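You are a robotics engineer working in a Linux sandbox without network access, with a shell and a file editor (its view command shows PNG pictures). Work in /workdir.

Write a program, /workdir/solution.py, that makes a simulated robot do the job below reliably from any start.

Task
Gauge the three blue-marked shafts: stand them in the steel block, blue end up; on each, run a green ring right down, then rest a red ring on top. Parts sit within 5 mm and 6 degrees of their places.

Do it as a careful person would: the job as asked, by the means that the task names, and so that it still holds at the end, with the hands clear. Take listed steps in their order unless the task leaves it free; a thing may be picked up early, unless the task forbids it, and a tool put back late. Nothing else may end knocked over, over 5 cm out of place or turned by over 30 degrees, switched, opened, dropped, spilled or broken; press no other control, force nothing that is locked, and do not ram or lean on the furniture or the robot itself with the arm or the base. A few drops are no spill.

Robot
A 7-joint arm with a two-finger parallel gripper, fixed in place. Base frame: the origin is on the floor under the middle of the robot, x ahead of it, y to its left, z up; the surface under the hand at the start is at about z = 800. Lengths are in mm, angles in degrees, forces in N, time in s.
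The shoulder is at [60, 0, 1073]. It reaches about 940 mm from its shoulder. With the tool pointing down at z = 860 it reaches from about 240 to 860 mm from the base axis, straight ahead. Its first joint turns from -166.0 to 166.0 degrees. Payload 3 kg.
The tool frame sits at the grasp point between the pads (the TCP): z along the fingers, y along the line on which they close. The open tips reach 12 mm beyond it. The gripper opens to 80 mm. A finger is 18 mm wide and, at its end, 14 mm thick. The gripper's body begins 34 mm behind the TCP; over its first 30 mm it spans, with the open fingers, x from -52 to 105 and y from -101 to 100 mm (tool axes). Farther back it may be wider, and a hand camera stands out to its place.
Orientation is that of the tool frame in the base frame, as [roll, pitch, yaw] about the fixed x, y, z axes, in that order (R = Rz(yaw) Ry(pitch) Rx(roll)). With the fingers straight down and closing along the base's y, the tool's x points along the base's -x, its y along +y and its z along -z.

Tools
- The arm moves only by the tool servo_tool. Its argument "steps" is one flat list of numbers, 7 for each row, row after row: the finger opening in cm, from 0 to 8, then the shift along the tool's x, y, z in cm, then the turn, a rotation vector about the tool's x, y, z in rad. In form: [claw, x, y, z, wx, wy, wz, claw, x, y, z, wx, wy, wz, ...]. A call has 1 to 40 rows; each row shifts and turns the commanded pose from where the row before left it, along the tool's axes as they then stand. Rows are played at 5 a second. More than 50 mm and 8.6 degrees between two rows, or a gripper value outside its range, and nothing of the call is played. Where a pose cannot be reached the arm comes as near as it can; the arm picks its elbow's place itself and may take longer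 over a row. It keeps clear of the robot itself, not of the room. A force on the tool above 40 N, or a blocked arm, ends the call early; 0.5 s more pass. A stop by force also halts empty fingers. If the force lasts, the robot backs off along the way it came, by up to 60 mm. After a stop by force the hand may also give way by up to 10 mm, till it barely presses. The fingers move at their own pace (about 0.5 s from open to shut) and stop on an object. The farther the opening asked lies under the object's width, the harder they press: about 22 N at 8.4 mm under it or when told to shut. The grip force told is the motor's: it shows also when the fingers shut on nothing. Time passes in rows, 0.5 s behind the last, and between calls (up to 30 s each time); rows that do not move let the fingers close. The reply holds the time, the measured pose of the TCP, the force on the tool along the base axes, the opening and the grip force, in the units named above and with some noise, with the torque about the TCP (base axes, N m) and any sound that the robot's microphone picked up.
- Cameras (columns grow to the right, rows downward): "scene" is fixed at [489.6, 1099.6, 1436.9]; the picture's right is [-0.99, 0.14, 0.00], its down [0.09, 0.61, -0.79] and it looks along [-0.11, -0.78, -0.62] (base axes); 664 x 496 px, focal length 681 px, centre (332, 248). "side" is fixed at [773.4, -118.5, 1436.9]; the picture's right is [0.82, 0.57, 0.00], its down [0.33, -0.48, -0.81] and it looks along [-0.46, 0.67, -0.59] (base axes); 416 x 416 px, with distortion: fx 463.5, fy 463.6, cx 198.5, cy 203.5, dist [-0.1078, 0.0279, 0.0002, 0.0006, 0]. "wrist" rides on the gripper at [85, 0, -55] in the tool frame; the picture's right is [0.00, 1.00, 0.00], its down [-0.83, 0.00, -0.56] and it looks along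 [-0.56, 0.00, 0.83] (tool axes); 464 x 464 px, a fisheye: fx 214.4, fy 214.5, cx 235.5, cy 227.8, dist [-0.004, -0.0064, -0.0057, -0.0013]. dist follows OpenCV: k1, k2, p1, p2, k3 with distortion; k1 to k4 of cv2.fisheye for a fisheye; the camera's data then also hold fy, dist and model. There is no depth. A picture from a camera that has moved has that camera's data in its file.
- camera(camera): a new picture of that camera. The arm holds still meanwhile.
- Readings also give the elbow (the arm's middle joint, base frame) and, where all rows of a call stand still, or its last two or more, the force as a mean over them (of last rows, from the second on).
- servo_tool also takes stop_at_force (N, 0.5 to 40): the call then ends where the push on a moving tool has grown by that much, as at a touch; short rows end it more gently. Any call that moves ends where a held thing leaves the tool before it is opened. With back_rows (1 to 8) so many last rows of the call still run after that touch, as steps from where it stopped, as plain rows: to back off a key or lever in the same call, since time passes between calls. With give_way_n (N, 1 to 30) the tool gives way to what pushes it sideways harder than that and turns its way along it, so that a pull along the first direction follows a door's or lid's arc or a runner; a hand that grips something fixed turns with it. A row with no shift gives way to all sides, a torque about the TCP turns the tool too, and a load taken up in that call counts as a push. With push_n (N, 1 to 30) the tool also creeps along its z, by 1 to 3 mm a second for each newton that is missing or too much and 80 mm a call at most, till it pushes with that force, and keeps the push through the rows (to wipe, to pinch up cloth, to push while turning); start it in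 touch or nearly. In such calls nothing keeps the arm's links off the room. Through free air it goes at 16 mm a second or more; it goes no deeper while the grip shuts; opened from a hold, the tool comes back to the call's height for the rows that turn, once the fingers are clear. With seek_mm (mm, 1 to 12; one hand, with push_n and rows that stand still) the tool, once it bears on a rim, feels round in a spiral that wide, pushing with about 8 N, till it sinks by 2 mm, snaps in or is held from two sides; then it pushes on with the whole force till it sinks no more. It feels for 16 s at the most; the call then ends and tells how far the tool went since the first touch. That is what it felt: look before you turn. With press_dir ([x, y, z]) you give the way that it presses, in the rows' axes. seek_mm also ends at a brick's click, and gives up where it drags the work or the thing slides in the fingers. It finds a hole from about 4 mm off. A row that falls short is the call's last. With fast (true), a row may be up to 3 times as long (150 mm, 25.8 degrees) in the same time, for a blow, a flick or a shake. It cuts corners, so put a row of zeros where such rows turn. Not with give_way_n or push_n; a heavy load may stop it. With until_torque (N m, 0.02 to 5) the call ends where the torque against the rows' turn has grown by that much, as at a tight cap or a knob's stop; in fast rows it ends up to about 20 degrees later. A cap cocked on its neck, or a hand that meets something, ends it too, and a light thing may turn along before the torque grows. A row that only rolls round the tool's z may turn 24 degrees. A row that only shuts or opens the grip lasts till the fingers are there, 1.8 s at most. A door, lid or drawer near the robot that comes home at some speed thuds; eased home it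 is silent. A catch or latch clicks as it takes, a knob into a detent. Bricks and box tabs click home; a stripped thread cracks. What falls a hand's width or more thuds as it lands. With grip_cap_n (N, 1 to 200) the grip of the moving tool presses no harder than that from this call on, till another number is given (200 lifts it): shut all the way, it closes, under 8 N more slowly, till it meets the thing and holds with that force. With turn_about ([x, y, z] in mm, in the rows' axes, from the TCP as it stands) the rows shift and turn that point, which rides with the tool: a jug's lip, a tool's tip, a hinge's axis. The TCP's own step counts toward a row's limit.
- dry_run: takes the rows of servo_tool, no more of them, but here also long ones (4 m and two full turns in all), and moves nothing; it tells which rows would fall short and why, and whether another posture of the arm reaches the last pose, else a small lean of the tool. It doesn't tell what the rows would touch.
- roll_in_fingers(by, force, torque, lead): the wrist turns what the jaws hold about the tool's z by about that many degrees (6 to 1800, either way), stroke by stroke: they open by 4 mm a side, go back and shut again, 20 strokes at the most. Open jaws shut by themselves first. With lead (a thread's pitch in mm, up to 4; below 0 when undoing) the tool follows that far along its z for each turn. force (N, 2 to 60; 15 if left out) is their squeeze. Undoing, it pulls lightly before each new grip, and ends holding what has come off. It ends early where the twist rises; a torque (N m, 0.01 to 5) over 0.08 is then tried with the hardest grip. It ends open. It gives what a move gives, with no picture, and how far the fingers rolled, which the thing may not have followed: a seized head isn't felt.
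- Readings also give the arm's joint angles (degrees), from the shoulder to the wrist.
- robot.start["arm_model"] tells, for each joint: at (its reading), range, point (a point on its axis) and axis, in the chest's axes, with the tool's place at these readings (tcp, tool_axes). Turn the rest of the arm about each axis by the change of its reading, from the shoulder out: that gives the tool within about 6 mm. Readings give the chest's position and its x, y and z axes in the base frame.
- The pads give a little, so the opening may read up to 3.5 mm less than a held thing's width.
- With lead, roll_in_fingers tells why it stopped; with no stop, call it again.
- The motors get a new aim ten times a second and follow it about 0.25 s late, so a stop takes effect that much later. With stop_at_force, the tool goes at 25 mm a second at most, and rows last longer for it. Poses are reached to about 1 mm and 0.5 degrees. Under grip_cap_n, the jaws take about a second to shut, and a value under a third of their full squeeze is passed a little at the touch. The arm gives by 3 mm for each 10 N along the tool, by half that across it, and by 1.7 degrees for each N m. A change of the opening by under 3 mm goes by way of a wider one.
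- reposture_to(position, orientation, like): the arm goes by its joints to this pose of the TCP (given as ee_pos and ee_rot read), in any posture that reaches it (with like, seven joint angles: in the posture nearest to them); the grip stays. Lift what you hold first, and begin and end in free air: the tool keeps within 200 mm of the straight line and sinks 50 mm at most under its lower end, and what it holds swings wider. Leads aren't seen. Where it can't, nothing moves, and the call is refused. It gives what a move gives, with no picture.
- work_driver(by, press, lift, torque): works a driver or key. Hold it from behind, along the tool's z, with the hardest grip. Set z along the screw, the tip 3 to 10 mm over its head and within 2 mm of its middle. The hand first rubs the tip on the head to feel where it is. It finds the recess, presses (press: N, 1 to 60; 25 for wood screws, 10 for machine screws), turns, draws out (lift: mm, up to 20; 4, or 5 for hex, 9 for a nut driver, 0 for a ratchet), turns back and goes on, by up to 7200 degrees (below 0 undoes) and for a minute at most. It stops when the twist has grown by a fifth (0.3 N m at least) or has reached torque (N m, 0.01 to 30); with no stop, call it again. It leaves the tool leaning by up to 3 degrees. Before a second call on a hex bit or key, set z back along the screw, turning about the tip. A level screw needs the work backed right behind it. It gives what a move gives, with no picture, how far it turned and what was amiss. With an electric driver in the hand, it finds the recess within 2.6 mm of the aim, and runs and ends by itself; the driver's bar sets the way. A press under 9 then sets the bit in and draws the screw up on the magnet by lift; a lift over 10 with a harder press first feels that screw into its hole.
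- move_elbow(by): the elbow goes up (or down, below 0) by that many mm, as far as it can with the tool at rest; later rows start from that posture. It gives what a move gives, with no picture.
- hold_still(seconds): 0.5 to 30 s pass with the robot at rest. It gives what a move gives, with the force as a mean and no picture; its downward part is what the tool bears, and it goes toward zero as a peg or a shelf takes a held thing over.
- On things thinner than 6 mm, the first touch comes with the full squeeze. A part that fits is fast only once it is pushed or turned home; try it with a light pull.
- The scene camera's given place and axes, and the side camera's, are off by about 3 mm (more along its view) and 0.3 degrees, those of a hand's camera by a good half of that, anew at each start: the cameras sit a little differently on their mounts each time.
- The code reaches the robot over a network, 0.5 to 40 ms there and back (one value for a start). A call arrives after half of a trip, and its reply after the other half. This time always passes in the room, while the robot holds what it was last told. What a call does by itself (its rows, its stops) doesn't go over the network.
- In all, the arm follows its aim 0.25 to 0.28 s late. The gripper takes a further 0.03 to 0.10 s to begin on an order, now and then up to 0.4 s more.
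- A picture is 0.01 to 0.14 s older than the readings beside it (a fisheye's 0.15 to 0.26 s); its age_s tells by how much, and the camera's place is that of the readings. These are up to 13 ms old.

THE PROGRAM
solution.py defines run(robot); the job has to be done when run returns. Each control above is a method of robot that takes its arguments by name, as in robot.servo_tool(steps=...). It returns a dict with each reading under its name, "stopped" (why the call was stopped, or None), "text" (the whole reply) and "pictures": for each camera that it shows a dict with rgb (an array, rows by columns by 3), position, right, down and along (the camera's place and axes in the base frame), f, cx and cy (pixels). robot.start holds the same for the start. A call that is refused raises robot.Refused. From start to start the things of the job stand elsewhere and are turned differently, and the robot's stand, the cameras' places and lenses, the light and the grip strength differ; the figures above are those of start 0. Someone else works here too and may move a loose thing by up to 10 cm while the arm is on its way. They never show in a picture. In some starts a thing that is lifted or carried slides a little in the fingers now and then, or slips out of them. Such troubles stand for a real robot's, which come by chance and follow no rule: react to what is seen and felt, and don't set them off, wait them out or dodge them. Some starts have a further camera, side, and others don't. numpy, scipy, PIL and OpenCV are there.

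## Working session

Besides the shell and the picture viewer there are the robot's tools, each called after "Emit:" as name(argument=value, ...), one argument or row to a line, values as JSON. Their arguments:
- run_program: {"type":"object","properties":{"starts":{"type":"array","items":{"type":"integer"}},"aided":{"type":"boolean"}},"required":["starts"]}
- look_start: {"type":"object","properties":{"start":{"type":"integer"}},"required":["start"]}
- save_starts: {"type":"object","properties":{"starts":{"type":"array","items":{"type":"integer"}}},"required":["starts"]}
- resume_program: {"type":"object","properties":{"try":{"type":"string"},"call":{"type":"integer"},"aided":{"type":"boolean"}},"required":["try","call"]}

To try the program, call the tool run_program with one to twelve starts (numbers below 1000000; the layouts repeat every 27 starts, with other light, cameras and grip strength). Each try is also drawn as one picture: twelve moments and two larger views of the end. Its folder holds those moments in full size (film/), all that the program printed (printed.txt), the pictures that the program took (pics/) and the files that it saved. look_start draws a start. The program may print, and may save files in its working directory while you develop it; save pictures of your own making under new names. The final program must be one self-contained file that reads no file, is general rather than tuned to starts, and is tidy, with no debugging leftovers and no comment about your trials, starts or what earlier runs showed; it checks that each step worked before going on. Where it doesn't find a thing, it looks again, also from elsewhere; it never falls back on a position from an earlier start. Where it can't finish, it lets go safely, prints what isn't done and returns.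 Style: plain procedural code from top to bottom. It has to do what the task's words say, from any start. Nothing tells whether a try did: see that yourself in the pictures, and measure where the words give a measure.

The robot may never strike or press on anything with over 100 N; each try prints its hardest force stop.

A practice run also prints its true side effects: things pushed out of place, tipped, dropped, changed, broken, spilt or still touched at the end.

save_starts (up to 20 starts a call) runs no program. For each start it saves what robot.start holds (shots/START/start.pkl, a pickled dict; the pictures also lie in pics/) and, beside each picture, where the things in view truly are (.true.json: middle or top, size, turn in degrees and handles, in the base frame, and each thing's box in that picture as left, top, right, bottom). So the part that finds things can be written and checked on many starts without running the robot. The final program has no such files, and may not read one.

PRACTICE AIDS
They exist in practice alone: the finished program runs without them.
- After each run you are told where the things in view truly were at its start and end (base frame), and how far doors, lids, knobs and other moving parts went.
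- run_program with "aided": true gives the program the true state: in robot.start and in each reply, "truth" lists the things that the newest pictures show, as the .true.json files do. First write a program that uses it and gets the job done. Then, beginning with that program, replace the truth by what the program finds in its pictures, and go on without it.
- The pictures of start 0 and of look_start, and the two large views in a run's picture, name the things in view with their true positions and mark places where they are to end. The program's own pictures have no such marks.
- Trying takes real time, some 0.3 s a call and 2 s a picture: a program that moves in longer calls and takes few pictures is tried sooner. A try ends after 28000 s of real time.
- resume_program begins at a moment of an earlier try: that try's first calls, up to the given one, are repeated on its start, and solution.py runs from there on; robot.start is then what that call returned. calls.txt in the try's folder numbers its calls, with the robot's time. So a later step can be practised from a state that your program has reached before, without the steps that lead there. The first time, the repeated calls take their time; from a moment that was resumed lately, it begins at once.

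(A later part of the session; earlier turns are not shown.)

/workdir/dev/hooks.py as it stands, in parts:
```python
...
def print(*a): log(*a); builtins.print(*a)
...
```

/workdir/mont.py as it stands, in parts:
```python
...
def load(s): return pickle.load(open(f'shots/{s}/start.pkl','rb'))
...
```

View /workdir/v/z.png

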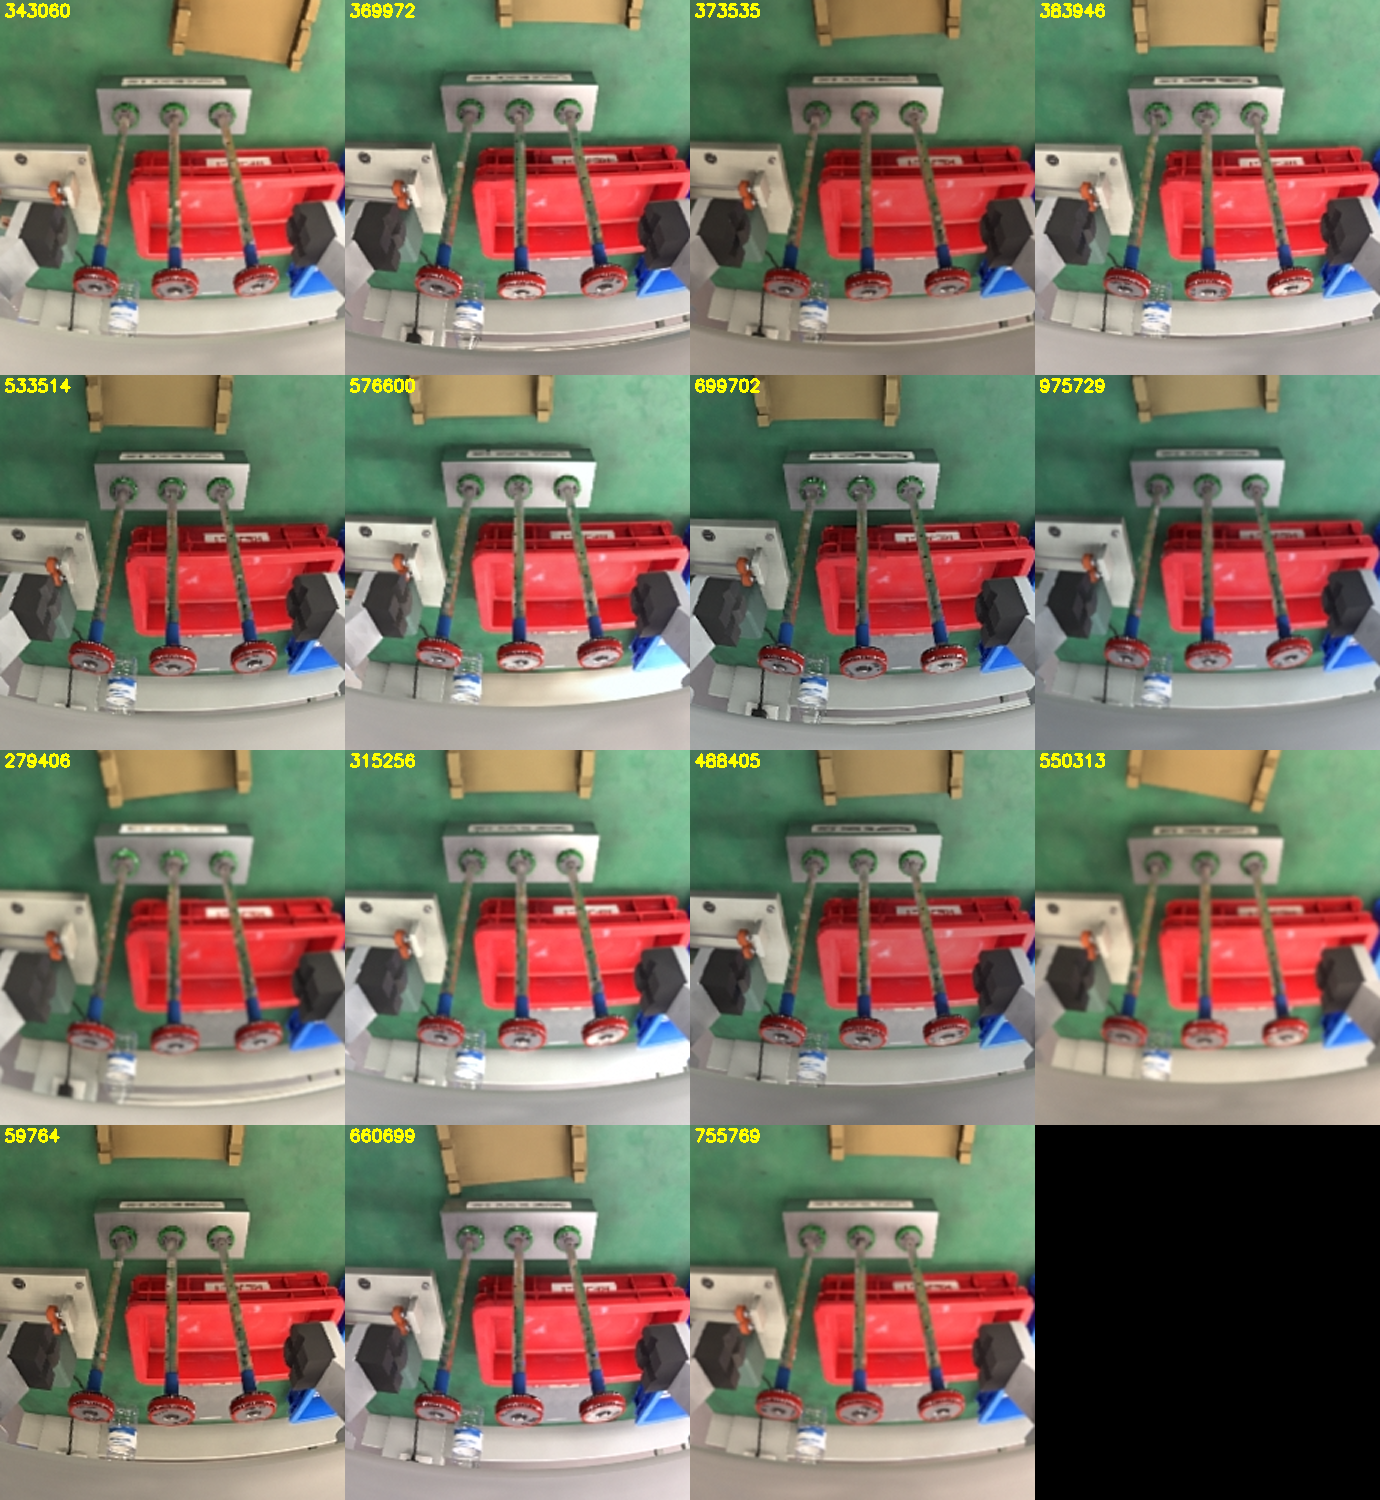

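```bash
cd /workdir; python3 - <<'E'
import glob,pickle,os
n=0
for r in sorted(glob.glob('runs/0[0-3]*')):
    if r>='runs/039': continue
    f=sorted(glob.glob(r+'/v0*.pkl'))
    pr=open(r+'/printed.txt').read() if os.path.exists(r+'/printed.txt') else ''
    if not f: print('no views',r,repr(pr[-100:])); continue
    if pickle.load(open(f[0],'rb')).get('truth') is None:
        n+=1
        if 'Not done' in pr or 'Traceback' in pr or r[5:8] not in('033','035','037','038'): print(r,len(f),repr(pr[-160:]))
print(n)
E
```

```text
no views runs/003_start2 ''
no views runs/004_start2 'mean force\', [-0.09, -0.15, -1.18]), ("joints allow a turn about the tool\'s z of", [50.0, -360.0])]\n'
no views runs/005_start2 "263.0, 805.0], 'size': [32.0, 32.0, 10.0], 'yaw': -123.0, 'tilt': 0, 'foot_top_z': [800.0, 810.0]}]\n"
no views runs/006_start2 '0.6  1.1 -3.1] [0. 0. 0.] \ndn10 t 52.4 d [  0.   0. -30.] err [ 1.3  0.4 -2.8] [-0.07 -0.07  0.1 ] \n'
no views runs/007_start3 ' [-0.5, -0.4, 0.0] T [-0.02, 0.0, -0.07] gap 80.3 0.0 [77.1, -5.1, 0.0, 117.1, 0.0, 68.0, 77.2]  []\n'
no views runs/008_start2 '-135. ] F [ 0.2 -0.8  0.7] T [-0.03, -0.01, -0.02] gap 39.7 0.1 [91, 17, -33, 115, 83, -5, -67]  []\n'
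no views runs/009_start2 ', -33, 120, -13, -27, 29] stopped in row 6: the force on the tool changed by as much as was aske []\n'
no views runs/010_start2 '9 -134.7] F [-0.3 -0.2  0. ] T [0.01, -0.01, 0.01] gap 40.3 0.0 [43, 41, 13, 116, 22, -33, -21]  []\n'
no views runs/011_start2 '1 -134.4] F [-2.6 -1.6 -2.7] T [0.21, -0.25, 0.01] gap 30.7 2.5 [67, 26, -13, 117, 29, -4, -18]  []\n'
no views runs/013_start0 ' 86.43  -0.93 -54.45]\nhold p [454.3 510.5 938.4] eye [384.3 439.3 960. ] rel [ 86.43  -0.93 -54.45]\n'
no views runs/018_start34 "[0.0, 1.0, 0.0], [0.0, 0.0, 1.0]]\n2 [(0, 'ok'), (-10, 'ok'), (-20, 'ok'), (-35, 'ok'), (-50, 'ok')]\n"
no views runs/018_start44 '~~~~~~~~~~~~~~~~~~~~~~~~~~~~~~~~~~~~~~~~~~~~~~~~~~~~~~~~~~~~^^^\nIndexError: list index out of range\n'
no views runs/019_start34 'row is in reach\n2 -20 every row is in reach\n2 -35 every row is in reach\n2 -50 every row is in reach\n'
no views runs/021_start51 '4 [ 581.7  611.8 1045.1] [-1.1 -0.4 -0.4]\n[-0.06  0.06 -0.58] [0.04, 0.0, -0.01]\n'
no views runs/022_start51 ''
runs/033_start300081 83 'hand\nSetback: something is in the way of the hand\nNot done: shaft at the right hole\nNot done: green ring at the right hole\nNot done: red ring at the right hole\n'
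runs/037_start13507 100 'mething is in the way of the hand\nSetback: something is in the way of the hand\nSetback: something is in the way of the hand\nNot done: red ring at the left hole\n'
38
```

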